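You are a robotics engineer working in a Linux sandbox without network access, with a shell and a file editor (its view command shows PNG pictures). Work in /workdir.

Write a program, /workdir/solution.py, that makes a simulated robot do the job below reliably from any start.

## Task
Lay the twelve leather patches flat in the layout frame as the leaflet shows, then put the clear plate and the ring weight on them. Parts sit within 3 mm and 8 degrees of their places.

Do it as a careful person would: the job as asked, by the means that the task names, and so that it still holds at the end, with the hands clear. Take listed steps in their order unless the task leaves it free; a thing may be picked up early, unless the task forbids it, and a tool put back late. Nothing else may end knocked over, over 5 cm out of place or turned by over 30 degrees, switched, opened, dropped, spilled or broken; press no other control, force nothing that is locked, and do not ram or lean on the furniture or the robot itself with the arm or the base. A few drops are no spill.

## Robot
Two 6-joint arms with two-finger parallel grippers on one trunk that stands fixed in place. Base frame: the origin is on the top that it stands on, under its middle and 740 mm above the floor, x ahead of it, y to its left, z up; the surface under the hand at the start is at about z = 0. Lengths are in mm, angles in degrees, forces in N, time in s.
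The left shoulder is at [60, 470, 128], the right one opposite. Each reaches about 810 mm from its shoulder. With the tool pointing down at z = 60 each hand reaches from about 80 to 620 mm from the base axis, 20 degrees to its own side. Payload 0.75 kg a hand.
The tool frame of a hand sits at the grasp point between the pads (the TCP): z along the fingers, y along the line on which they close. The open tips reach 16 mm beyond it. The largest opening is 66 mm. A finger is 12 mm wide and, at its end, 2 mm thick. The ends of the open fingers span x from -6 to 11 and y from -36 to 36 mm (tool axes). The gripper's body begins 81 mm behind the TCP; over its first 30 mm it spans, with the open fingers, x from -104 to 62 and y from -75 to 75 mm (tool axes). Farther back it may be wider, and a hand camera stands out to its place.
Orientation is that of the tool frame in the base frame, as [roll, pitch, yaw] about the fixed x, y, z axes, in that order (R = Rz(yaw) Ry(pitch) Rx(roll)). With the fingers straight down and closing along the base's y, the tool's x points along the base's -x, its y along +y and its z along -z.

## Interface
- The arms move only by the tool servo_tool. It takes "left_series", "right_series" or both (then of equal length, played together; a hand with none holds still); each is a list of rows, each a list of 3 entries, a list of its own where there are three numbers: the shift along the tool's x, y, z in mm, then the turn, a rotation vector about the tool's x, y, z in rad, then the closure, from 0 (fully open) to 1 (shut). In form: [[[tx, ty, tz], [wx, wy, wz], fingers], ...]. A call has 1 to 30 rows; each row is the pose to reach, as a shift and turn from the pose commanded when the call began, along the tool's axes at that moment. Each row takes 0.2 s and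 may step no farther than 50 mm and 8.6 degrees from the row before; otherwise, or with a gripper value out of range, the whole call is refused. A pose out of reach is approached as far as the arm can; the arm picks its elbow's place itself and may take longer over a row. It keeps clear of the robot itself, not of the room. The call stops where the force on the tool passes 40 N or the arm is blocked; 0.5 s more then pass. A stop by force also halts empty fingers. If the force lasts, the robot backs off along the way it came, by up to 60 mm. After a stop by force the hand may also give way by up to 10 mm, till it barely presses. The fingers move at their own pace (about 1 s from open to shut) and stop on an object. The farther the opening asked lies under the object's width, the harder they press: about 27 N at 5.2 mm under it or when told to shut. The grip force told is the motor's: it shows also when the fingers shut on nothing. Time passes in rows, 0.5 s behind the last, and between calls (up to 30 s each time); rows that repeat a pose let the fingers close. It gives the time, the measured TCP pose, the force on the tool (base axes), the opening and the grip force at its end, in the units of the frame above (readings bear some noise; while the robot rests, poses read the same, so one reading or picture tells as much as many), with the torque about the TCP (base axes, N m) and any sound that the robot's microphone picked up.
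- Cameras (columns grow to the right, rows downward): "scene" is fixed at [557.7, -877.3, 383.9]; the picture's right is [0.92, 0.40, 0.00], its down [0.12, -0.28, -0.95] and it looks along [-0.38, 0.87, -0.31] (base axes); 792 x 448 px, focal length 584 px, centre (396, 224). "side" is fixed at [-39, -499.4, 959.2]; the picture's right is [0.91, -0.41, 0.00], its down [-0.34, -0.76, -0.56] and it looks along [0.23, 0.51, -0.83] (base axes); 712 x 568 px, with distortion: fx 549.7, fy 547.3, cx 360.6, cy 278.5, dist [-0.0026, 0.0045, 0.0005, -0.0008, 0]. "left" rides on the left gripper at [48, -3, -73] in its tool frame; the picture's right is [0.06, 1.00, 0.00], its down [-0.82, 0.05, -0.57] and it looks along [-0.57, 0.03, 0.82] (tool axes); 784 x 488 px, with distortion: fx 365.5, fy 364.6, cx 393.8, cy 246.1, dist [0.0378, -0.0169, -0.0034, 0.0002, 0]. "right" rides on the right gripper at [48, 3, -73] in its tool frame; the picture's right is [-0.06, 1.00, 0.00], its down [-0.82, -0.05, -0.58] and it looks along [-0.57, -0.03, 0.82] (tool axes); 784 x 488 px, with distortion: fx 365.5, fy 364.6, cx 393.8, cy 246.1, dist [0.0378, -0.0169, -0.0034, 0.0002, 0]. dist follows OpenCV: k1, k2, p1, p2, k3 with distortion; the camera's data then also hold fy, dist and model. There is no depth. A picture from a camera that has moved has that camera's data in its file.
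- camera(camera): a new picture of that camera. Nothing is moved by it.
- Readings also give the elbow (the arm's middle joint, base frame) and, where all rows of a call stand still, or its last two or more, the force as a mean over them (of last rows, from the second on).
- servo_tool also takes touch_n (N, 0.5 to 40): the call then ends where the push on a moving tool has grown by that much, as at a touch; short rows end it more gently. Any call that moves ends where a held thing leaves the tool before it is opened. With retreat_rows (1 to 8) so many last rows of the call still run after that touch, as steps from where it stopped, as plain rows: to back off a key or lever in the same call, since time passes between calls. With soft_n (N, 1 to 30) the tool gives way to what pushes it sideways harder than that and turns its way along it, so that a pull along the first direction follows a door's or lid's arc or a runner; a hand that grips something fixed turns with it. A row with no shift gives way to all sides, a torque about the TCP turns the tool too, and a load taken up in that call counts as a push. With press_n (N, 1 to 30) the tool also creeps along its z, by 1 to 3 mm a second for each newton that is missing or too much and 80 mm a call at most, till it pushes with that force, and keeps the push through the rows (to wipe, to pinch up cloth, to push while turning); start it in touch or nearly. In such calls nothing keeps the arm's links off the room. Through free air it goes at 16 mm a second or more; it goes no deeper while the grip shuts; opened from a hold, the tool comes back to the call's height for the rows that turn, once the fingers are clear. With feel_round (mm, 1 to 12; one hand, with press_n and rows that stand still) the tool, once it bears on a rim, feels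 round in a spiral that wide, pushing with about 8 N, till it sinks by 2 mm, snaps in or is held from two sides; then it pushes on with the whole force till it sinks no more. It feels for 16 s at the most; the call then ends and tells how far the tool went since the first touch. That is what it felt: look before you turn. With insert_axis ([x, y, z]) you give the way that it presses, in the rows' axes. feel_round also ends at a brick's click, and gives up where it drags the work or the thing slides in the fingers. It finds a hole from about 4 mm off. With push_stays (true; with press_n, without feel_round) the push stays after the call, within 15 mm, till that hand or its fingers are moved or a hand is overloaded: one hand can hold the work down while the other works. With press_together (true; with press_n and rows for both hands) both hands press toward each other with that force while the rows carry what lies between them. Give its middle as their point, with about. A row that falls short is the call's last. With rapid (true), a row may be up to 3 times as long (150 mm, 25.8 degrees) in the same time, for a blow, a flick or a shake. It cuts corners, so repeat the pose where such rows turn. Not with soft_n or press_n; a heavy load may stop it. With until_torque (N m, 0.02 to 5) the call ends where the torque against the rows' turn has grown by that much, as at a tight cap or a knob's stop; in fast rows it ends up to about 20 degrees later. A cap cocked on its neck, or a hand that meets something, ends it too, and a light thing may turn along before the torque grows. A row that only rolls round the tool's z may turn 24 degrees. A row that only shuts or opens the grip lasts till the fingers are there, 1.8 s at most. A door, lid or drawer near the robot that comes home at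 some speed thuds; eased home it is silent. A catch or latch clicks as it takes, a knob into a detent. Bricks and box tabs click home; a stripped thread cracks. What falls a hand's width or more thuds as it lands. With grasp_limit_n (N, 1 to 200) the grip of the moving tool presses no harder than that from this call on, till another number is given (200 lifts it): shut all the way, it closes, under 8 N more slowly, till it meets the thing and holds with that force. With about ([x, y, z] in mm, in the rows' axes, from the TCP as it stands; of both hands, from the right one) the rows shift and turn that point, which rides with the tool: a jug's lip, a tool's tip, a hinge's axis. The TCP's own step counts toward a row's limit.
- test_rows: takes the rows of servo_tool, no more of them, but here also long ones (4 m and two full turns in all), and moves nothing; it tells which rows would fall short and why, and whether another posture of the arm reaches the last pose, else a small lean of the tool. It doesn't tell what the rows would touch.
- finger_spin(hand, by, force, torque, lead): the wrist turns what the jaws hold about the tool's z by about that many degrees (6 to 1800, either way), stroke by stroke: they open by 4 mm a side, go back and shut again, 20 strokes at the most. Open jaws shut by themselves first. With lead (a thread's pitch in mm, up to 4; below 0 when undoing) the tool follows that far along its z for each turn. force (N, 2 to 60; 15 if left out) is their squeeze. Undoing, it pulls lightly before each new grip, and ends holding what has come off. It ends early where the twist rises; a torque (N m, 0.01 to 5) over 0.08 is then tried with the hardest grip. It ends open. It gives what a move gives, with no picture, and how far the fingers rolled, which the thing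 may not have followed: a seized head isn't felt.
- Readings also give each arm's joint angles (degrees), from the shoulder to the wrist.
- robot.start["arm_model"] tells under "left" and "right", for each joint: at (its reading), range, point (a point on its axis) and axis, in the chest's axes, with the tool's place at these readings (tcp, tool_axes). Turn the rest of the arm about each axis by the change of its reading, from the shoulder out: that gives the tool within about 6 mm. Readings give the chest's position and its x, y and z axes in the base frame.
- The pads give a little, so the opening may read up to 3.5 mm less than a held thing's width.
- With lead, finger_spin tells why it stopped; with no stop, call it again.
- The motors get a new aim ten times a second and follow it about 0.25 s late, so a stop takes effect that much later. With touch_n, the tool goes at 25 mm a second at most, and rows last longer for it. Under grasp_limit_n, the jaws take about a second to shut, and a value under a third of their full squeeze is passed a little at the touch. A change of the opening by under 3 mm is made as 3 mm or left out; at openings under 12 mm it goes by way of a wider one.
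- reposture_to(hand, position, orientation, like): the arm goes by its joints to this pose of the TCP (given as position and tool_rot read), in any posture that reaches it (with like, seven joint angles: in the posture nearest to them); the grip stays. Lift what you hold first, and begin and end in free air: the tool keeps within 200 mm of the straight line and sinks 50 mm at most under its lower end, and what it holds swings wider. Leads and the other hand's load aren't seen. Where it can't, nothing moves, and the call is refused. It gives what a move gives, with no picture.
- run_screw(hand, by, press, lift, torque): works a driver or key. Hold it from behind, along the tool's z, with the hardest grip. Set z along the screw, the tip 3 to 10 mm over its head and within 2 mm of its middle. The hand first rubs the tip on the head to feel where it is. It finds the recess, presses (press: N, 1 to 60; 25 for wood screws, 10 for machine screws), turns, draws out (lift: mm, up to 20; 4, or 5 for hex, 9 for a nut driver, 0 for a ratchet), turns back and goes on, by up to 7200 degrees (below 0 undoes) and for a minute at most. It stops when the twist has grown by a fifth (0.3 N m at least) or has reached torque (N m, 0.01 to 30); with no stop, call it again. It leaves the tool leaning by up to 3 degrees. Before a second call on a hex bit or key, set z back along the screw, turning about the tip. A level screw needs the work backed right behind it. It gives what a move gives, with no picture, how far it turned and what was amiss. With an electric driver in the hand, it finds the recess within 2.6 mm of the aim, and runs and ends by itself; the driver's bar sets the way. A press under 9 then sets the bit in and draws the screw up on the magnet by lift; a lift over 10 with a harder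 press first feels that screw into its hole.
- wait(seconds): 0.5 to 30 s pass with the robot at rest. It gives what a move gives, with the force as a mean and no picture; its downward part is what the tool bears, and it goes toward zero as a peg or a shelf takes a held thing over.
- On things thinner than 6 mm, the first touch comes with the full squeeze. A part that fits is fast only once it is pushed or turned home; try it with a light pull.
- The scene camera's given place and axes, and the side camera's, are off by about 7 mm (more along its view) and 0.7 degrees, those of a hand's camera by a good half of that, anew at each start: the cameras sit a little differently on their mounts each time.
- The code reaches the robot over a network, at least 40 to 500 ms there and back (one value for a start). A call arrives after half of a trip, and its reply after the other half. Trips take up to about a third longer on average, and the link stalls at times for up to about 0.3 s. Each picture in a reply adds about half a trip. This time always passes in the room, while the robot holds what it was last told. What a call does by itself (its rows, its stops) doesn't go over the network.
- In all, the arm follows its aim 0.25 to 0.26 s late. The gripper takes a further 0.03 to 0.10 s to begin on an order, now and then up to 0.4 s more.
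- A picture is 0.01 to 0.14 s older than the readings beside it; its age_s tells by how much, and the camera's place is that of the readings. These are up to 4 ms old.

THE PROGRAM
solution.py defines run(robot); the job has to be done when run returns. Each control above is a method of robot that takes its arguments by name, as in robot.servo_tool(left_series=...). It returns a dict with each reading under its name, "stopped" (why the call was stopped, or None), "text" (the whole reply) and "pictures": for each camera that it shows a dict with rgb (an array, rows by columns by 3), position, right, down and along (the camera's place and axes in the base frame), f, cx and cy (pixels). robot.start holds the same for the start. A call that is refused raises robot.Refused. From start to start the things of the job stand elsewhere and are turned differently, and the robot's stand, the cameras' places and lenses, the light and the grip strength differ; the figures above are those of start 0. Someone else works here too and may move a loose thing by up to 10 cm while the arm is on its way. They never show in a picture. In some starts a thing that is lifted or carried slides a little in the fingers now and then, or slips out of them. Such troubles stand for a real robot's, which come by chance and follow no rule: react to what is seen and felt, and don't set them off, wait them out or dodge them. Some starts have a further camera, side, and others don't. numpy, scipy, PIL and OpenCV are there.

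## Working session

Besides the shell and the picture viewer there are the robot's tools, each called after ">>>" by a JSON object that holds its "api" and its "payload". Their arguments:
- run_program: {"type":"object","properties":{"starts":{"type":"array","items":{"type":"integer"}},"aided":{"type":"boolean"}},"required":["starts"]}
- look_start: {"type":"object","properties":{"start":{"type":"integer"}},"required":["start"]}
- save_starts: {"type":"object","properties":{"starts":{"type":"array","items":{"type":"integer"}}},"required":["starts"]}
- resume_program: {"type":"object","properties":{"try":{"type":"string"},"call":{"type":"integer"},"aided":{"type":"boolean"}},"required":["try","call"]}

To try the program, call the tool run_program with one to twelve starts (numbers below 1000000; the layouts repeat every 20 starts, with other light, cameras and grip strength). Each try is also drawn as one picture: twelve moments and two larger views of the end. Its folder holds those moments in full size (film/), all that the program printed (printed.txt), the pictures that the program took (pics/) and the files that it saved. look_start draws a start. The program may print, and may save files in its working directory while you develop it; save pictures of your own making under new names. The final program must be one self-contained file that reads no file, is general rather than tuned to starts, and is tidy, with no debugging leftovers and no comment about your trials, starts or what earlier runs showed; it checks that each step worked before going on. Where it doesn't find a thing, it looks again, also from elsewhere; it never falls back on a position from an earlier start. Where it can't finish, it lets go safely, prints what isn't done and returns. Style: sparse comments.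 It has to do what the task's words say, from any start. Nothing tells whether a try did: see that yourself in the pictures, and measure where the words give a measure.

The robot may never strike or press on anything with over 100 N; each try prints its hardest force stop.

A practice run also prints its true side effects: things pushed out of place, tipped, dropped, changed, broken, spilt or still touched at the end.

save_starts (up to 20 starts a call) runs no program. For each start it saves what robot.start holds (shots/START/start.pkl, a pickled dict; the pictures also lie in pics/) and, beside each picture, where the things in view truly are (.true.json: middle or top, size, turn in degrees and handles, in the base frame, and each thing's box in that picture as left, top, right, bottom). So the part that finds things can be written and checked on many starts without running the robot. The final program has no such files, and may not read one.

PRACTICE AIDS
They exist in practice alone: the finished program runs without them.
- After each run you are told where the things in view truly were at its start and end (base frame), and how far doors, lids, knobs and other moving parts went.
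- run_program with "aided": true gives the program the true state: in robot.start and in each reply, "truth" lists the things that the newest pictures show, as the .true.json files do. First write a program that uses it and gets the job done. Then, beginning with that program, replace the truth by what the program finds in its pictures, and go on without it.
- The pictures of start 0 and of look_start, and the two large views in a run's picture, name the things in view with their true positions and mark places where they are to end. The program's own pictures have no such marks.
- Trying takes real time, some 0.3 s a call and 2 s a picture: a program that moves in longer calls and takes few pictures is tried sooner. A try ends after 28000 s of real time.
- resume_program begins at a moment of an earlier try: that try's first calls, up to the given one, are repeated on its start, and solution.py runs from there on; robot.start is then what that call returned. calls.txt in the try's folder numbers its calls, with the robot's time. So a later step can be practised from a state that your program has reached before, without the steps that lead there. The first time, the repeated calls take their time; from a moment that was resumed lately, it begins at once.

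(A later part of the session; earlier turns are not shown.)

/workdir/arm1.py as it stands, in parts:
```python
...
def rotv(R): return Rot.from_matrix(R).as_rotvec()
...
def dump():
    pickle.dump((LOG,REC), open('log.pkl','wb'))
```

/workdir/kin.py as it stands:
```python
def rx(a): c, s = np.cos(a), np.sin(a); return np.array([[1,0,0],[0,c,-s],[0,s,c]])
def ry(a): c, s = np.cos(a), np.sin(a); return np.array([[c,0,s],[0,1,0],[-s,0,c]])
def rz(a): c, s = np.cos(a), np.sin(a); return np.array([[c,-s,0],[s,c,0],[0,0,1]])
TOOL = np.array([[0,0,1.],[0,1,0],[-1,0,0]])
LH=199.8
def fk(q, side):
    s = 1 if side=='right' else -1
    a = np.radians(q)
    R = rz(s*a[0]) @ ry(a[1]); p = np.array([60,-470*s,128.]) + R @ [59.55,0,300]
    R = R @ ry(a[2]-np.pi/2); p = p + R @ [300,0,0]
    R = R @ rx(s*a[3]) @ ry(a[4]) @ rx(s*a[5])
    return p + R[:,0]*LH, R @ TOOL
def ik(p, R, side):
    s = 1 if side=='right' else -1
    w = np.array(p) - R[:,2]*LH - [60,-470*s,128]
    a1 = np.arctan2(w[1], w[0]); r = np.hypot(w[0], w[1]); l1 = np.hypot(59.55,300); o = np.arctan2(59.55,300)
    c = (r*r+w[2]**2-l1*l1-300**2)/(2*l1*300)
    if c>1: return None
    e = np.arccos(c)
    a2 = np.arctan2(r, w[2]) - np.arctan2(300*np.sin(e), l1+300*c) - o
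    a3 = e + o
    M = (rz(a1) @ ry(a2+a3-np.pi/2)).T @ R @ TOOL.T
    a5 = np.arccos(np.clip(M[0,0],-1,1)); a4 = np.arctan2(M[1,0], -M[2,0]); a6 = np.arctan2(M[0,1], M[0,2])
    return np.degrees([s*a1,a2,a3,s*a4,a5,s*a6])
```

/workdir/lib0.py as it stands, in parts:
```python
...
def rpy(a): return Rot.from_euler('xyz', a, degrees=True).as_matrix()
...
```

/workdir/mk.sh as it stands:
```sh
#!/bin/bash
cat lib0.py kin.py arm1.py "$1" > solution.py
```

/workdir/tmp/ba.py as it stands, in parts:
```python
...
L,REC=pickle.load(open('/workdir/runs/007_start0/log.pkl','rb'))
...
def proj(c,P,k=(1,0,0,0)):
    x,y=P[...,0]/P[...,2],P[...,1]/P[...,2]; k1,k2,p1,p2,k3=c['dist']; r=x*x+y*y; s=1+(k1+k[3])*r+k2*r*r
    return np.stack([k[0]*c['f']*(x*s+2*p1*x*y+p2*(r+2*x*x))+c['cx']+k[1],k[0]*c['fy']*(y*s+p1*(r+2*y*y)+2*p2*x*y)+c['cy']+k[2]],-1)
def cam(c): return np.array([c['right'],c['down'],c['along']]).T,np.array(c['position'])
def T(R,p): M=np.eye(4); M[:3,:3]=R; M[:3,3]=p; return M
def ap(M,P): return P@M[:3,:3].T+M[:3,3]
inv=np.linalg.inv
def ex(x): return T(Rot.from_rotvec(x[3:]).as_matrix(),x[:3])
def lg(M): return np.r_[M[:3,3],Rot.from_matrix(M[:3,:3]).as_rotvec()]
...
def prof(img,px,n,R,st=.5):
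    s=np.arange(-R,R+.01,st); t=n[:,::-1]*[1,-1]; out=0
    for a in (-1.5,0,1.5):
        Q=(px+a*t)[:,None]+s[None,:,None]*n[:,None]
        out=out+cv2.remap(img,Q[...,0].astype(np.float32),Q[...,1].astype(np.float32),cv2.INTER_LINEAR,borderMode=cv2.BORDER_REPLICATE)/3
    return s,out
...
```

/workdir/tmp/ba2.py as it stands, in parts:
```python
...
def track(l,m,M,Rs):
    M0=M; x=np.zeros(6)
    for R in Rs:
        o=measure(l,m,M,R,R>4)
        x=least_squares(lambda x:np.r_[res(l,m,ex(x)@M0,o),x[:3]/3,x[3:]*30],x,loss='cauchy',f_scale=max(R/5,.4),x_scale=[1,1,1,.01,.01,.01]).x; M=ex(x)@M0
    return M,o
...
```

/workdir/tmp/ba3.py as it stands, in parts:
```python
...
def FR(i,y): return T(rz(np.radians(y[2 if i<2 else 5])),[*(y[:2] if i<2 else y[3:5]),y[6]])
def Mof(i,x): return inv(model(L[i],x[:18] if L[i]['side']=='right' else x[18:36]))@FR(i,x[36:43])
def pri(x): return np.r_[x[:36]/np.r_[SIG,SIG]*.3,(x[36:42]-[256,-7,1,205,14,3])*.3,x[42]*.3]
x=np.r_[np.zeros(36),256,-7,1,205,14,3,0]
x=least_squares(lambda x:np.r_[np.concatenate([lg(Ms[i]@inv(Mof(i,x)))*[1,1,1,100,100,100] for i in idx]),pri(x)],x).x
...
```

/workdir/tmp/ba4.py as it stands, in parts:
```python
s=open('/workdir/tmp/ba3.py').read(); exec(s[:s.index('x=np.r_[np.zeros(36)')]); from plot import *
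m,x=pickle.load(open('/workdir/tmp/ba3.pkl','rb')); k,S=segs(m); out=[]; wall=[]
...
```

View /workdir/tmp/a.jpg

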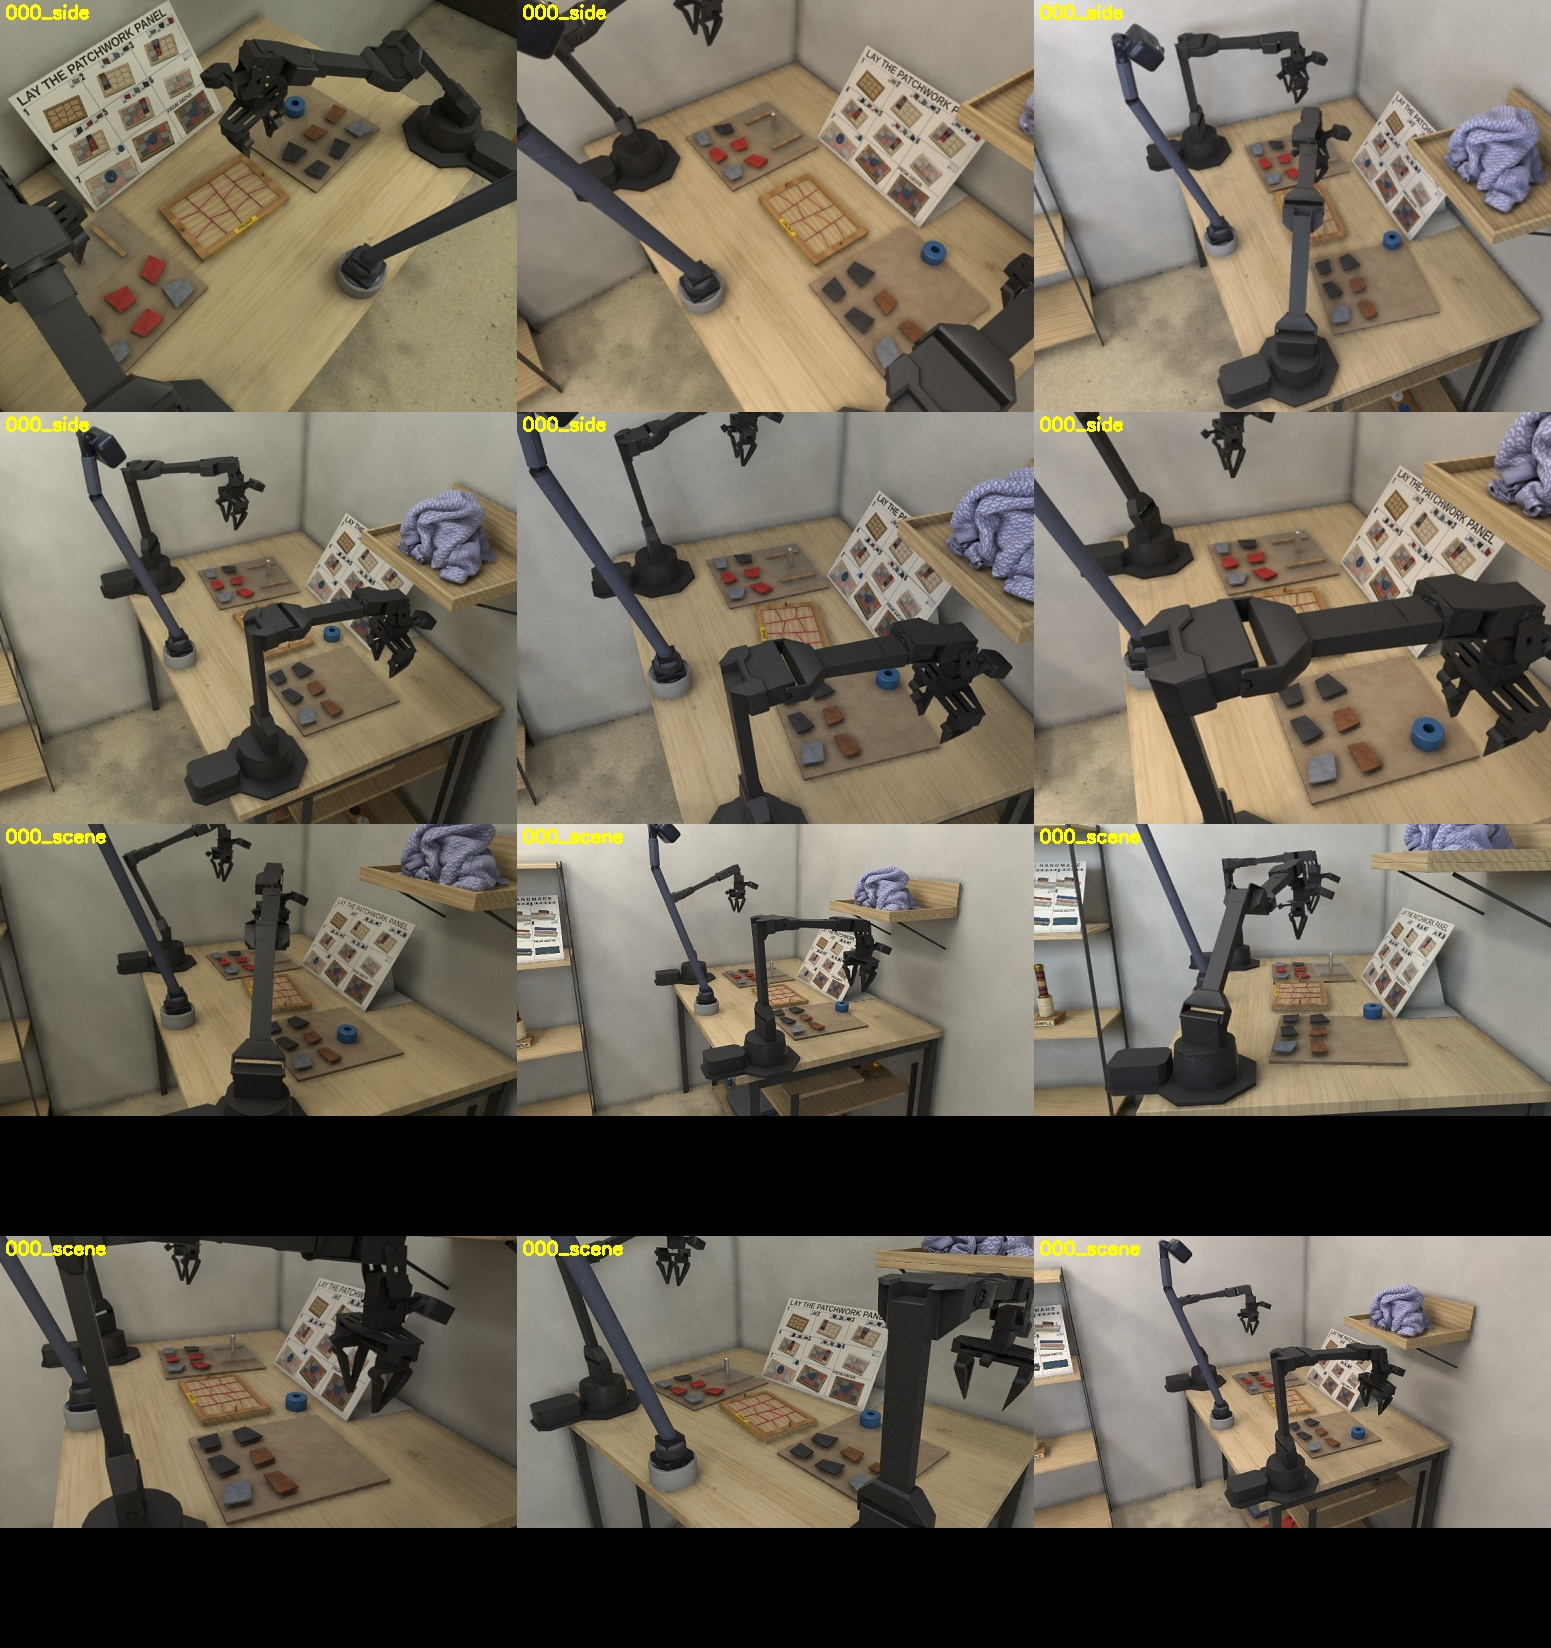

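```bash
cd /workdir; cat > tmp/v1.py <<'E'
import numpy as np,pickle
def ray(c,p):
    d=np.array(c['along'])+np.array(c['right'])*(p[0]-c['cx'])/c['f']+np.array(c['down'])*(p[1]-c['cy'])/c.get('fy',c['f']); return np.array(c['position']),d/np.linalg.norm(d)
def tri(s,a,b):
    P=pickle.load(open(f'/workdir/shots/{s}/start.pkl','rb'))['pictures']; A=0;B=0
    for c,p in ((P['side'],np.array(a)/.727),(P['scene'],np.array(b)/.653)):
        o,d=ray(c,p); M=np.eye(3)-np.outer(d,d); A=A+M; B=B+M@o
    return np.linalg.solve(A,B).round()
print(tri(12,(374,143),(338,29)),tri(12,(461,242),(397,48)))
print('leaflet',tri(12,(318,161),(328,160)),tri(12,(382,238),(366,190)),tri(12,(365,92),(370,84)))
print(tri(7,(390,54),(311,82)))
E
python3 tmp/v1.py
cat > tmp/fing.py <<'E'
__name__='x'; exec(open('/workdir/tmp/ba.py').read())
def mount(side):
    s=1 if side=='right' else -1
    return T(Rot.from_euler('xyz',[-35.06,0,90+3.44*s],degrees=True).as_matrix(),[48,2.9*s,-73])
V=[]
for s in range(20):
    st=pickle.load(open(f'/workdir/shots/{s}/start.pkl','rb'))
    for k,side in enumerate(('right','left')): V.append((2*s+k,side,st['pictures'][side],st[side+'_gripper_width']))
for i in (2,15,33,34,38): V.append((0,'right',L[i]['pic'],L[i]['w']))
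for i in (45,76,77,80): V.append((1,'left',L[i]['pic'],L[i]['w']))
# m: xa,xb,za,t, xc,yc (z=-14), xe,ye (z=-14), y0
m0=np.array([8.5,-3.5,16,1.3,-4,0,9,10,0.])
def pts(m,w):
    xa,xb,za,t,xc,yc,xe,ye,y0=m; P=[];Tn=[]
    for s in (1,-1):
        h=w/2+y0
        A,B,C,D,E=np.array([[xa,s*h,za],[xb,s*h,za],[xc,s*(h+yc),-14],[xa,s*(h+t),za],[xe,s*(h+ye),-14]])
        for a,b,f in ((A,B,np.linspace(.15,.85,8)),(B,C,np.linspace(.05,1.2,16)),(E,D,np.linspace(.1,.95,16))):
            P.append(a+(b-a)*f[:,None]); Tn.append(np.tile(s*(b-a)/np.linalg.norm(b-a),(len(f),1)))
    return np.vstack(P),np.vstack(Tn)
def geom(c,M,m,w):
    P,t=pts(m,w); px=proj(c,ap(M,P)); tt=proj(c,ap(M,P+t))-px; n=tt[:,::-1]*[-1,1]; return px,n/np.linalg.norm(n,axis=1)[:,None]
def Mx(side,x): return inv(T(np.eye(3),x[:3])@mount(side)@ex(np.r_[0,0,0,np.radians(x[3:])]))
if 1:
  G=[cv2.GaussianBlur(v[2]['rgb'].astype(np.float32).mean(2)/255,(0,0),.7) for v in V]
  X=np.zeros((40,6)); m=m0.copy()
  im=V[0][2]['rgb'][:,:,::-1].copy(); px,n=geom(V[0][2],Mx('right',X[0]),m,66)
  def meas(k,R):
    g,side,c,w=V[k]; px,n=geom(c,Mx(side,X[g]),m,w); s,pr=prof(G[k],px,n,R+1); gr=pr[:,2:]-pr[:,:-2]; s=s[1:-1]
    sc=gr*(pr[:,:-2]<.45)/(pr[:,:-2]+.1); j=np.argmax((sc*np.exp(-.5*(s/R)**2))[:,1:-1],1)+1; r=np.arange(len(j))
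    for _ in range(3): j=np.clip(j+(gr[r,j+1]>gr[r,j])-1*(gr[r,j-1]>gr[r,j]),1,len(s)-2)
    a,b,d=gr[r,j-1],gr[r,j],gr[r,j+1]; o=s[j]+np.clip(.25*(a-d)/np.minimum(a-2*b+d,-1e-6),-.5,.5)
    return px+n*o[:,None],n,(b>.015)
  def rs(k,m,x,o): g,side,c,w=V[k]; return ((proj(c,ap(Mx(side,x),pts(m,w)[0]))-o[0])*o[1]).sum(1)*o[2]
  from scipy.optimize._numdiff import approx_derivative
  for R in (45,30,20,10,5,3,2,2):
    O=[meas(k,R) for k in range(len(V))]
    def fun(z): return np.concatenate([rs(k,z[:9],z[9:].reshape(-1,6)[V[k][0]],O[k]) for k in range(len(V))]+[(z[:9]-m0)/[.3,2,.2,1,9,9,9,9,2]*.5,(z[9:].reshape(-1,6)/[3,3,4,.3,.3,.3]).ravel()*.5])
    sp=lil_matrix((len(V)*80+249,249)); sp[:len(V)*80,:9]=1; sp[len(V)*80:]=np.eye(249)
    for k in range(len(V)): sp[80*k:80*k+80,9+6*V[k][0]:15+6*V[k][0]]=1
    z=np.r_[m,X.ravel()]
    for _ in range(5):
        r=fun(z); J=approx_derivative(fun,z,sparsity=sp,method='2-point',abs_step=1e-4); w=1/(1+(r/max(R/4,.4))**2); w[-249:]=1; Jw=J.multiply(w[:,None]).tocsr()
        z=z-np.linalg.solve((J.T@Jw).toarray(),Jw.T@r)
    m,X=z[:9],z[9:].reshape(-1,6); print(R,np.median(abs(r)),m)
  print(X[:8]); print(X[::2].mean(0),X[1::2].mean(0),X.std(0),abs(X).max(0)); print(np.array([np.percentile(abs(rs(k,m,X[V[k][0]],O[k])),80) for k in range(len(V))]))
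  print(np.median([rs(k,m,X[V[k][0]],O[k]) for k in range(len(V))],0))
  pickle.dump((m,X),open('/workdir/tmp/fing.pkl','wb'))
  print(pickle.load(open('/workdir/tmp/ba3.pkl','rb'))[1][:36].reshape(2,18))
E
python3 tmp/fing.py
```

```text
[ 468. -219.  442.] [ 483. -559.  410.]
leaflet [610. 324. -73.] [ 593. -169.   -8.] [738. 258. 247.]
[539. -46. 392.]
45 1.4775635594304242 [ 7.75  2.04 20.53  9.41 -7.43  3.08 15.46 17.19 -0.65]
30 0.5005219224231401 [  7.97   0.39  18.21  10.61 -11.21   3.19  23.86  -3.87   0.19]
20 0.3670117035152607 [  8.12   0.47  18.64  10.81 -11.15   3.2   21.87  -2.62  -0.07]
10 0.18701358574311477 [ 8.12  0.21 15.12 10.06 -9.32  2.39 19.67  0.63  0.16]
5 0.0929870579940103 [  8.25   0.01  15.94   8.51 -10.45   2.81  19.13   2.61   0.  ]
3 0.07564117737743194 [  8.39  -0.32  16.03   6.64 -11.04   2.94  17.88   6.19  -0.03]
2 0.06483999347543225 [  8.55  -0.72  16.04   4.47 -11.46   2.95  16.42  10.31  -0.03]
2 0.06263158494102125 [  8.67  -0.99  16.04   2.93 -11.78   2.97  15.33  13.49  -0.04]
[[-5.72 -0.71  6.47 -0.09 -0.26  0.36]
 [ 2.68  3.89 -1.87 -0.53  0.22  0.08]
 [ 1.73  9.34 -1.28 -0.27 -0.28  0.  ]
 [ 6.2  -2.57 -5.25 -0.12  0.35  0.18]
 [-4.69  2.54  4.26 -0.13  0.12 -0.47]
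 [ 0.07  1.48 -0.4  -0.03  0.19  0.16]
 [-5.07  0.4   6.92  0.   -0.22 -0.36]
 [-1.19 -4.34 -3.25  0.08  0.51  0.62]]
[-0.88  0.35  0.79 -0.04 -0.15  0.05] [-0.25  0.81 -1.55 -0.02  0.21  0.07] [2.99 2.66 4.13 0.23 0.26 0.24] [6.2  9.34 9.27 0.53 0.58 0.62]
[0.13 0.12 0.15 0.12 0.11 0.12 0.1  0.12 0.11 0.09 0.14 0.16 0.09 0.14 0.12 0.09 0.1  0.11 0.1  0.16 0.11 0.11 0.1  0.1  0.1  0.15 0.1  0.15 0.11 0.13 0.08
 0.19 0.13 0.12 0.15 0.09 0.1  0.09 0.08 0.11 0.14 0.13 0.14 0.16 0.13 0.11 0.13 0.33 0.12]
[ 0.03  0.04  0.03  0.02  0.   -0.01 -0.03 -0.07 -0.02 -0.01 -0.01 -0.01  0.01  0.01  0.02 -0.    0.01  0.   -0.03  0.01  0.01  0.01 -0.02  0.01 -0.03 -0.
  0.    0.   -0.    0.    0.   -0.01  0.    0.    0.    0.01 -0.01  0.01 -0.02  0.02  0.03  0.01  0.    0.01 -0.01 -0.01 -0.02 -0.02 -0.    0.   -0.02 -0.01
  0.03  0.01 -0.01  0.01 -0.01 -0.   -0.01 -0.02 -0.   -0.01  0.03  0.03 -0.01  0.   -0.   -0.01  0.01 -0.    0.   -0.01  0.    0.    0.    0.   -0.01  0.
  0.    0.  ]
[[-0.49  1.33 -0.53  0.32  0.77  2.85 -0.26  1.1   9.38 -0.08 -0.05  0.07  0.2  -1.52  1.17 -0.68 -0.49  0.9 ]
 [-0.3  -1.02  1.57  0.96 -0.01  2.69  4.49 -1.37 -1.93 -0.73  0.12 -0.08  0.16  1.28 -1.36 -0.33 -0.16  0.83]]
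```

```bash
cd /workdir; sed -i 's/for R in (45,30,20,10,5,3,2,2):/for R in (45,30,20,10,5,3,2,2,2,2,2,2,2,2):/; s/\/\[.3,2,.2,1,9,9,9,9,2\]/\/[.3,5,.2,.1,19,19,19,19,2]/' tmp/fing.py; python3 tmp/fing.py | sed -n '8,24p'
```

```text
2 0.06829825758881301 [  8.81  -1.26  16.04   1.44 -12.02   2.95  14.69  14.91  -0.02]
2 0.06890879204506302 [  8.81  -1.26  16.04   1.44 -12.02   2.95  14.69  14.92  -0.02]
2 0.06868027988065077 [  8.82  -1.26  16.04   1.44 -12.02   2.95  14.69  14.91  -0.02]
2 0.06839853566086279 [  8.81  -1.26  16.04   1.44 -12.02   2.95  14.69  14.91  -0.02]
2 0.06872234448703655 [  8.82  -1.26  16.04   1.44 -12.02   2.96  14.69  14.92  -0.02]
2 0.06885969695514212 [  8.81  -1.26  16.04   1.44 -12.02   2.95  14.69  14.91  -0.02]
2 0.06856427211134591 [  8.81  -1.26  16.04   1.44 -12.02   2.95  14.69  14.91  -0.02]
[[-6.03 -0.7   6.37 -0.02 -0.26  0.36]
 [ 2.5   3.9  -1.89 -0.59  0.22  0.09]
 [ 1.49  9.43 -1.31 -0.29 -0.32  0.02]
 [ 6.11 -2.61 -5.2  -0.25  0.36  0.17]
 [-5.03  2.56  4.16 -0.04  0.1  -0.48]
 [-0.11  1.43 -0.42 -0.08  0.22  0.16]
 [-5.37  0.4   6.85  0.05 -0.22 -0.36]
 [-1.5  -4.37 -3.33  0.13  0.53  0.62]]
[-1.13  0.37  0.75 -0.03 -0.16  0.05] [-0.48  0.8  -1.59 -0.03  0.21  0.08] [3.05 2.68 4.12 0.23 0.27 0.24] [6.11 9.43 9.31 0.59 0.6  0.62]
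[0.14 0.13 0.14 0.12 0.14 0.12 0.1  0.14 0.12 0.13 0.15 0.15 0.11 0.14 0.11 0.11 0.13 0.11 0.1  0.18 0.09 0.1  0.12 0.12 0.14 0.16 0.11 0.15 0.11 0.11 0.12
```

```bash
cd /workdir; cat > tmp/v1.py <<'E'
__name__='x'; exec(open('/workdir/tmp/ba.py').read())
import json
def mount(side):
    s=1 if side=='right' else -1
    return T(Rot.from_euler('xyz',[-35.06,0,90+3.44*s],degrees=True).as_matrix(),[48,2.9*s,-73])
d=np.array([lg(inv(mount(l['side']))@inv(T(l['R'],l['p']))@T(*cam(l['pic']))) for l in L]); print(d.std(0)*[1,1,1,57,57,57],abs(d).max(0)*[1,1,1,57,57,57])
print({k:v for k,v in L[0]['pic'].items() if k!='rgb'})
ims=[]
for s in range(20):
    st=pickle.load(open(f'/workdir/shots/{s}/start.pkl','rb'))
    for side in ('right','left'):
        c=st['pictures'][side]; e=lg(inv(mount(side))@inv(T(rpy(st[side+'_tool_rot']),st[side+'_position']))@T(*cam(c)))*[1,1,1,57,57,57]
        im=c['rgb']; g=im[:140].reshape(-1,3).astype(float); 
        print(s,side[0],e,c['rgb'].shape,round(c['f']),np.median(g,0),'noise',np.median(abs(im[:140,:,1]-cv2.GaussianBlur(im[:140,:,1].astype(np.float32),(0,0),2))).round(2))
        ims.append(cv2.resize(im[:,:,::-1],(314,195),interpolation=cv2.INTER_AREA))
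cv2.imwrite('/workdir/tmp/a.jpg',np.vstack([np.hstack(ims[i:i+5]) for i in range(0,40,5)]))
E
python3 tmp/v1.py
```

```text
[0.39 0.33 0.31 0.05 0.05 0.04] [1.3  1.29 0.87 0.18 0.15 0.16]
{'position': array([213. ,  -3.2, 254.8]), 'right': array([ 0.05,  1.  , -0.03]), 'down': array([ 0.98, -0.05,  0.18]), 'along': array([ 0.18, -0.04, -0.98]), 'f': 365.5, 'cx': 393.8, 'cy': 246.1, 'fy': 364.6, 'dist': array([ 0.04, -0.02, -0.  ,  0.  ,  0.  ]), 'model': 'radial', 'age_s': 0.03}
0 r [-1.06  0.08 -0.05 -0.04  0.05  0.03] (488, 784, 3) 366 [124. 106.  77.] noise 0.83
0 l [-0.28  0.01  0.29  0.06 -0.01  0.06] (488, 784, 3) 366 [122. 102.  72.] noise 1.58
1 r [-0.64 -0.36 -0.55  0.04 -0.01 -0.03] (488, 784, 3) 366 [148. 119.  86.] noise 1.37
1 l [-0.2   0.05 -0.05  0.03  0.   -0.03] (488, 784, 3) 366 [133. 113.  82.] noise 1.83
2 r [ 0.86  1.04  0.6   0.02 -0.05 -0.02] (488, 784, 3) 366 [149. 134. 105.] noise 0.73
2 l [0.38 0.39 0.65 0.03 0.01 0.01] (488, 784, 3) 366 [150. 136. 105.] noise 0.93
3 r [ 0.47  0.99  0.67 -0.03  0.07  0.01] (488, 784, 3) 366 [118. 105.  85.] noise 1.81
3 l [ 0.38  0.25  0.31 -0.05  0.06  0.05] (488, 784, 3) 366 [126. 109.  86.] noise 1.08
4 r [ 0.83 -0.38 -0.35 -0.04 -0.01 -0.08] (488, 784, 3) 366 [155. 129. 100.] noise 1.52
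4 l [ 0.16 -0.15  0.41 -0.03  0.02 -0.04] (488, 784, 3) 366 [168. 143. 113.] noise 1.41
5 r [ 0.21  0.91  0.53  0.   -0.08 -0.06] (488, 784, 3) 366 [127. 105.  76.] noise 1.76
5 l [ 0.08  0.29  0.58  0.02 -0.12 -0.08] (488, 784, 3) 366 [157. 127.  89.] noise 1.31
6 r [-0.94 -0.27 -0.37  0.01 -0.06  0.04] (488, 784, 3) 366 [164. 143. 111.] noise 0.93
6 l [-0.05 -0.19  0.26  0.06 -0.08  0.04] (488, 784, 3) 366 [186. 156. 115.] noise 1.11
7 r [ 0.93  0.47 -0.05 -0.2  -0.02 -0.03] (488, 784, 3) 366 [143. 125. 101.] noise 0.89
7 l [ 0.25 -0.2   0.52 -0.15  0.01 -0.02] (488, 784, 3) 366 [157. 130. 103.] noise 1.28
8 r [ 0.79  0.62  0.43 -0.06 -0.05  0.01] (488, 784, 3) 366 [116.  97.  73.] noise 1.49
8 l [-0.03  0.28  0.58 -0.01  0.05  0.05] (488, 784, 3) 366 [133. 118.  91.] noise 1.6
9 r [0.74 0.59 0.16 0.01 0.02 0.01] (488, 784, 3) 366 [150. 124.  88.] noise 1.65
9 l [ 0.31  0.32  0.62  0.01 -0.05  0.02] (488, 784, 3) 366 [134. 110.  82.] noise 1.89
10 r [ 0.64  0.09  0.05  0.1  -0.06  0.02] (488, 784, 3) 366 [156. 138. 110.] noise 1.86
10 l [ 0.49  0.16  0.52 -0.   -0.    0.04] (488, 784, 3) 366 [157. 143. 113.] noise 1.79
11 r [ 0.93 -0.4  -0.05 -0.01 -0.01 -0.09] (488, 784, 3) 366 [98. 85. 65.] noise 1.88
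11 l [ 0.35 -0.37  0.47 -0.06 -0.   -0.07] (488, 784, 3) 366 [151. 132. 104.] noise 0.99
12 r [-1.14  0.04  0.01  0.03  0.05  0.04] (488, 784, 3) 366 [94. 76. 60.] noise 1.05
12 l [-0.19 -0.29  0.16  0.11  0.    0.11] (488, 784, 3) 366 [127. 112.  91.] noise 0.97
13 r [-0.86  0.34  0.12  0.06 -0.02 -0.13] (488, 784, 3) 366 [125. 100.  69.] noise 0.96
13 l [-0.58  0.05  0.56  0.01  0.06 -0.07] (488, 784, 3) 366 [123. 106.  77.] noise 0.96
14 r [-0.15 -0.29 -0.56 -0.14 -0.02  0.02] (488, 784, 3) 366 [136. 115.  91.] noise 1.31
14 l [-0.11 -0.11  0.35 -0.13  0.    0.  ] (488, 784, 3) 366 [133. 112.  90.] noise 1.0
15 r [-0.31 -0.72 -0.63 -0.09 -0.04  0.07] (488, 784, 3) 366 [156. 144. 127.] noise 1.01
15 l [ 0.1  -0.56  0.14 -0.05 -0.08  0.13] (488, 784, 3) 366 [160. 142. 124.] noise 1.3
16 r [ 0.49 -0.01 -0.37 -0.01  0.08 -0.02] (488, 784, 3) 366 [146.  99.  71.] noise 1.49
16 l [ 0.42 -0.14  0.45 -0.02  0.    0.05] (488, 784, 3) 366 [135. 110.  86.] noise 0.77
17 r [-0.5  -0.77 -0.53 -0.05 -0.06 -0.01] (488, 784, 3) 366 [146. 133. 109.] noise 0.87
17 l [-0.13 -0.14  0.18  0.02 -0.01  0.06] (488, 784, 3) 366 [142. 122.  97.] noise 1.08
18 r [-0.95  0.25  0.16 -0.02 -0.05 -0.04] (488, 784, 3) 366 [155. 138. 111.] noise 1.69
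18 l [-0.4  -0.25  0.35 -0.06  0.05 -0.03] (488, 784, 3) 366 [152. 125.  98.] noise 1.53
19 r [-0.74  0.57  0.02 -0.02  0.05 -0.05] (488, 784, 3) 366 [120. 113.  98.] noise 0.78
19 l [-0.26 -0.03  0.47 -0.01  0.07  0.03] (488, 784, 3) 366 [131. 111.  94.] noise 1.04
```

View /workdir/tmp/a.jpg

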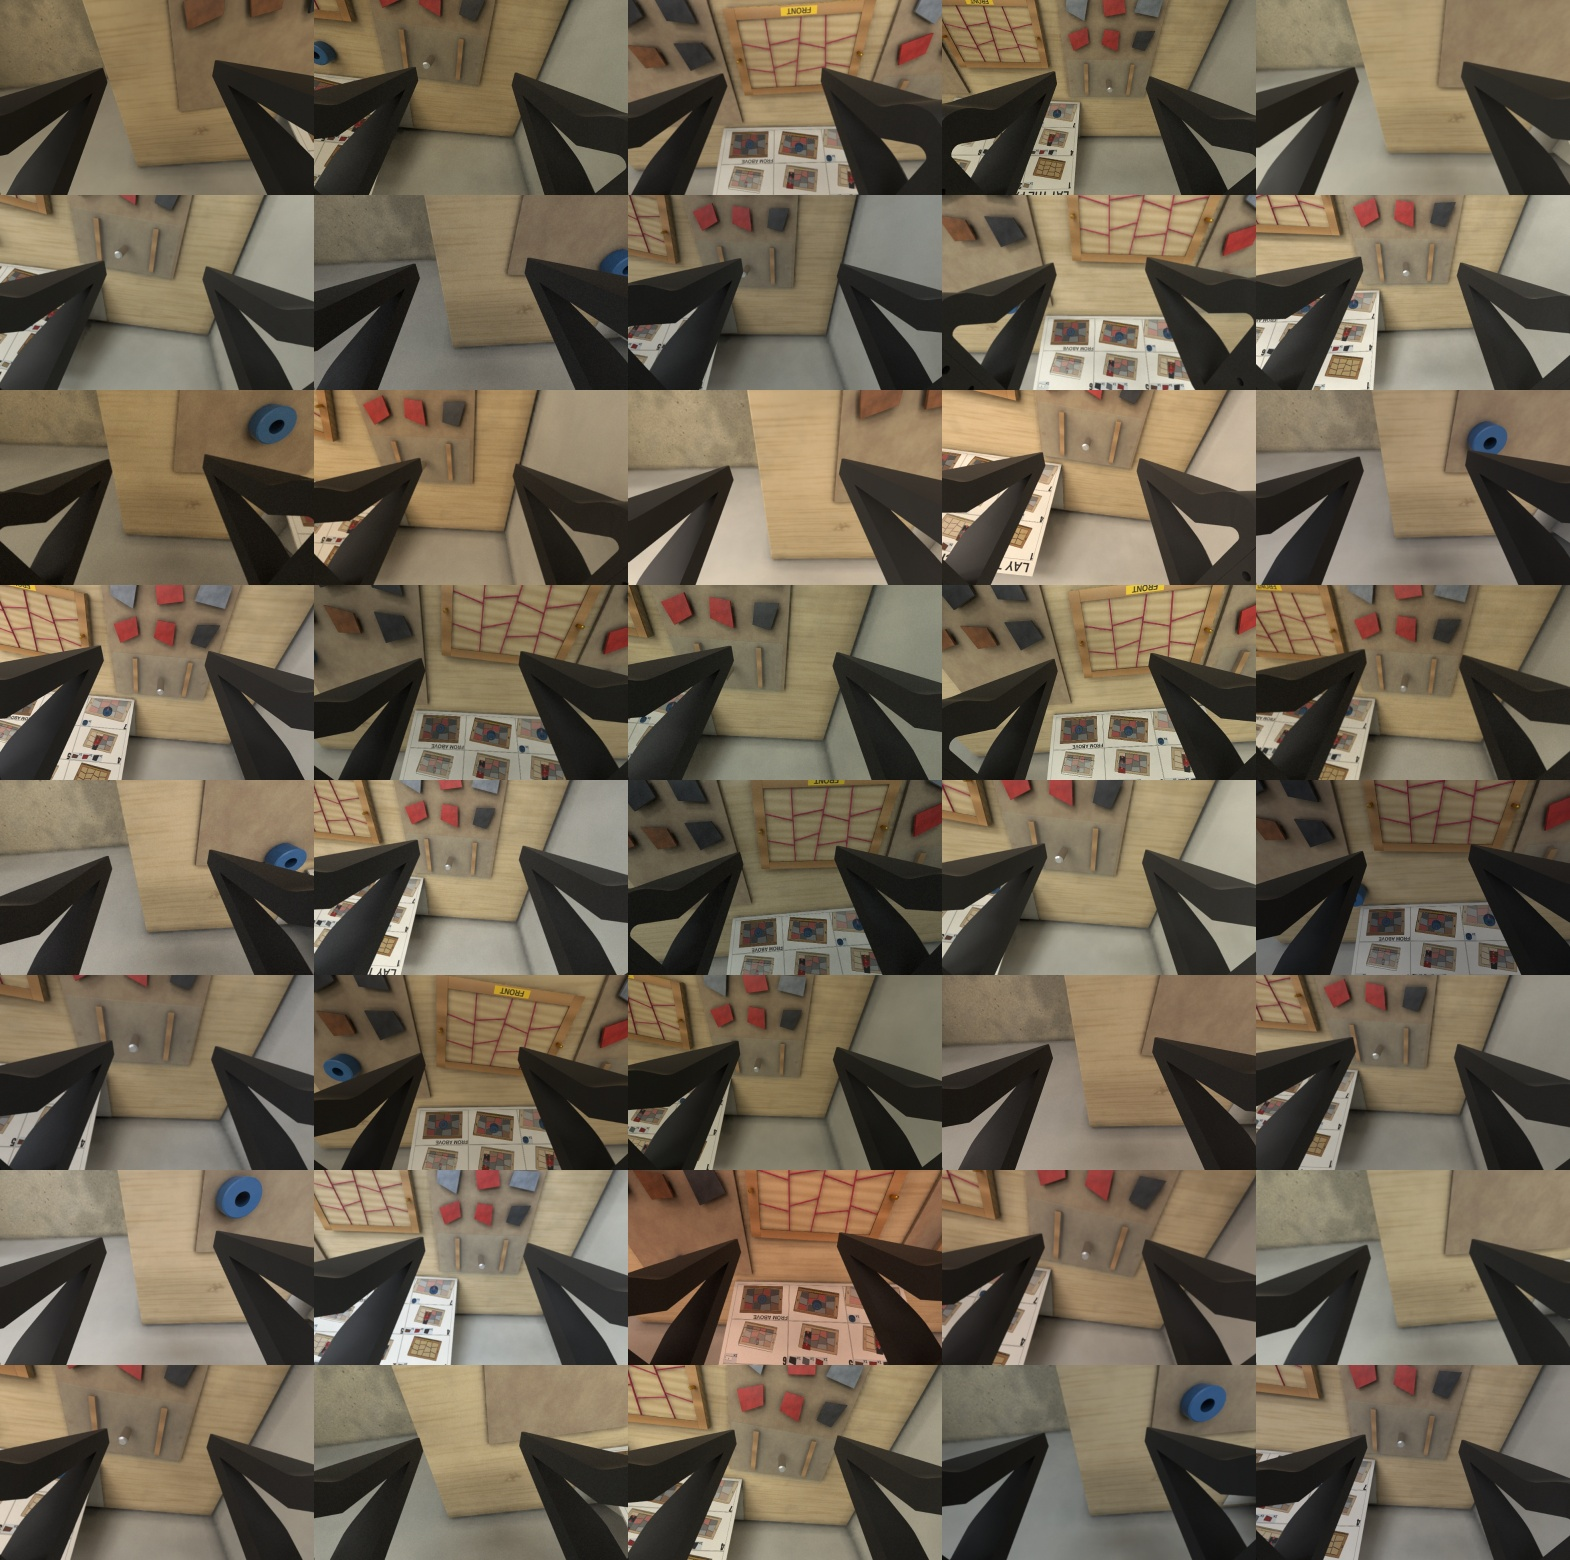

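```bash
cd /workdir; cat > tmp/v1.py <<'E'
import sys; sys.path.insert(0,'/workdir/tmp')
s=open('/workdir/tmp/ba3.py').read(); exec(s[:s.index('x=np.r_[np.zeros(36)')])
m,x=pickle.load(open('/workdir/tmp/ba3.pkl','rb'))
for i in list(range(2,6))+list(range(19,36))+list(range(64,79)):
    l=L[i]; Tc=T(*cam(l['pic']))@inv(mount(l['side'])); dq=np.r_[Tc[:3,3]-l['p'],np.degrees(rotv(Tc[:3,:3]@l['R'].T))]
    o=''
    if i in Ms:
        M,_=track(l,m,Mof(i,x),(3,2)); Ct=FR(i,x[36:43])@inv(M); Cm=FR(i,x[36:43])@inv(Mof(i,x)); tip=ap(inv(mount(l['side'])),np.array([0,0,70.])); o=ap(Ct,tip)-ap(Cm,tip)
    print(i,l['p'],'cam-read',dq,'true-model',o)
E
python3 tmp/v1.py
```

```text
Traceback (most recent call last):
  File "/workdir/tmp/v1.py", line 5, in <module>
    l=L[i]; Tc=T(*cam(l['pic']))@inv(mount(l['side'])); dq=np.r_[Tc[:3,3]-l['p'],np.degrees(rotv(Tc[:3,:3]@l['R'].T))]
                                                                                            ^^^^
NameError: name 'rotv' is not defined. Did you mean: 'Rot'?
```

```bash
cd /workdir; sed -i 's/rotv(\(Tc.*T\))/Rot.from_matrix(\1).as_rotvec()/' tmp/v1.py; python3 tmp/v1.py
```

```text
2 [196.7 -67.4  99.9] cam-read [-0.09 -0.77 -0.18  0.06  0.01 -0.04] true-model [-0.01  0.09 -0.13]
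3 [195.7  -6.4  74.6] cam-read [ 0.34 -0.75  0.16  0.08  0.01 -0.06] true-model [0.16 0.01 0.31]
4 [195.7  43.3  75.4] cam-read [ 0.26 -0.55  0.12  0.1   0.04 -0.07] true-model [ 0.16 -0.04 -0.17]
5 [235.3  -8.1  74.8] cam-read [-0.09 -0.72  0.05  0.03  0.02 -0.  ] true-model [-0.13  0.15  0.24]
19 [ 256.4 -207.   100. ] cam-read [-0.01 -0.58  0.12  0.18  0.05  0.13] true-model [ 0.25 -0.07  0.2 ]
20 [ 256.  -306.8  139.3] cam-read [-0.08 -0.4   0.04  0.13 -0.03  0.04] true-model [ 0.32 -0.01  0.38]
21 [220.3 -25.5  69.4] cam-read [ 0.04 -1.01 -0.27  0.06 -0.04 -0.01] true-model [-0.    0.   -0.05]
22 [224.1 -26.   68.8] cam-read [-0.23 -1.03 -0.05  0.01 -0.02 -0.07] true-model [-0.07 -0.21  0.12]
23 [220.7 -26.1  68.7] cam-read [ 0.21 -1.14  0.21  0.09 -0.01  0.01] true-model [0.12 0.02 0.27]
24 [217.8 -26.2  69. ] cam-read [-0.04 -0.69 -0.01  0.12  0.08  0.04] true-model [-0.16  0.25 -0.08]
25 [218.4 -22.8  69.6] cam-read [ 0.02 -0.87  0.05  0.04  0.02 -0.03] true-model [0.16 0.07 0.18]
26 [219.  -19.4  69.9] cam-read [ 0.04 -0.56 -0.33 -0.06  0.04 -0.05] true-model [0.24 0.05 0.09]
27 [219.7 -22.6  70.6] cam-read [ 0.04 -0.87  0.16  0.07 -0.05 -0.02] true-model [ 0.17 -0.01  0.22]
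28 [219.8 -25.6  70.6] cam-read [-0.02 -0.81 -0.02  0.08  0.01  0.04] true-model [ 0.1  -0.01  0.01]
29 [221.  -24.9  76. ] cam-read [ 0.16 -1.12  0.02  0.11  0.02  0.02] true-model [0.18 0.08 0.14]
30 [221.3 -24.5  81.3] cam-read [-0.11 -0.69  0.15  0.11  0.03  0.03] true-model [-0.17  0.23  0.2 ]
31 [220.8 -24.8  77.1] cam-read [-0.06 -1.45 -0.78 -0.12  0.07  0.01] true-model [ 0.09 -0.18 -0.1 ]
32 [220.5 -25.1  71.5] cam-read [ 0.23 -0.89  0.16  0.03  0.01 -0.02] true-model [ 0.3  -0.02  0.16]
33 [ 250.2 -151.7  150.2] cam-read [-0.04 -1.01 -0.05  0.08 -0.01 -0.08] true-model 
34 [ 250.7 -152.1  150.1] cam-read [-0.03 -1.12  0.08  0.03 -0.01 -0.04] true-model 
35 [ 250.7 -152.3  150.4] cam-read [ 0.   -1.01  0.11  0.07 -0.04  0.01] true-model 
64 [219.5  12.8  68.6] cam-read [ 0.07 -0.39 -0.22  0.11  0.02 -0.01] true-model [0.06 0.12 0.06]
65 [223.4  13.4  68.7] cam-read [-0.11 -0.48 -0.51  0.04  0.01 -0.01] true-model [ 0.12 -0.11 -0.1 ]
66 [219.5  14.1  68.6] cam-read [ 0.22 -0.14 -0.33  0.04  0.02 -0.02] true-model [0.21 0.09 0.06]
67 [216.7  13.6  68.7] cam-read [ 0.24 -0.19 -0.3   0.11 -0.01 -0.03] true-model [ 0.23 -0.08 -0.06]
68 [216.7  17.4  69. ] cam-read [ 0.   -0.65 -0.05  0.08 -0.02 -0.09] true-model [ 0.31 -0.11  0.04]
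69 [216.   20.4  69.6] cam-read [ 0.3  -0.33 -0.63  0.06 -0.08 -0.03] true-model [ 0.3   0.14 -0.26]
70 [215.4  16.8  70.1] cam-read [ 0.39 -0.3  -0.26  0.05 -0.07 -0.08] true-model [ 0.47  0.2  -0.16]
71 [215.   14.1  69.8] cam-read [ 0.37 -0.39 -0.59  0.09  0.01  0.01] true-model [ 0.3   0.21 -0.33]
72 [215.5  14.4  75.4] cam-read [ 0.06 -0.22  0.38  0.06 -0.07 -0.01] true-model [0.12 0.27 0.22]
73 [215.9  14.8  80.5] cam-read [ 0.17 -0.09 -0.34  0.11  0.03  0.03] true-model [-0.05  0.32 -0.28]
74 [216.3  14.5  75. ] cam-read [ 0.22 -0.55 -0.75  0.03  0.03 -0.01] true-model [ 0.33  0.12 -0.33]
75 [215.6  14.6  70.1] cam-read [ 0.22 -0.58 -0.5   0.04  0.04 -0.05] true-model [ 0.17 -0.04 -0.34]
76 [250.9 150.8 149.4] cam-read [ 0.17 -0.3  -0.51  0.05 -0.01 -0.05] true-model 
77 [250.7 151.2 149.2] cam-read [ 0.17 -0.36 -0.57  0.06 -0.03 -0.01] true-model 
78 [249.5 151.2 149.9] cam-read [ 0.14 -0.16 -0.6   0.11 -0.02 -0.  ] true-model 
```

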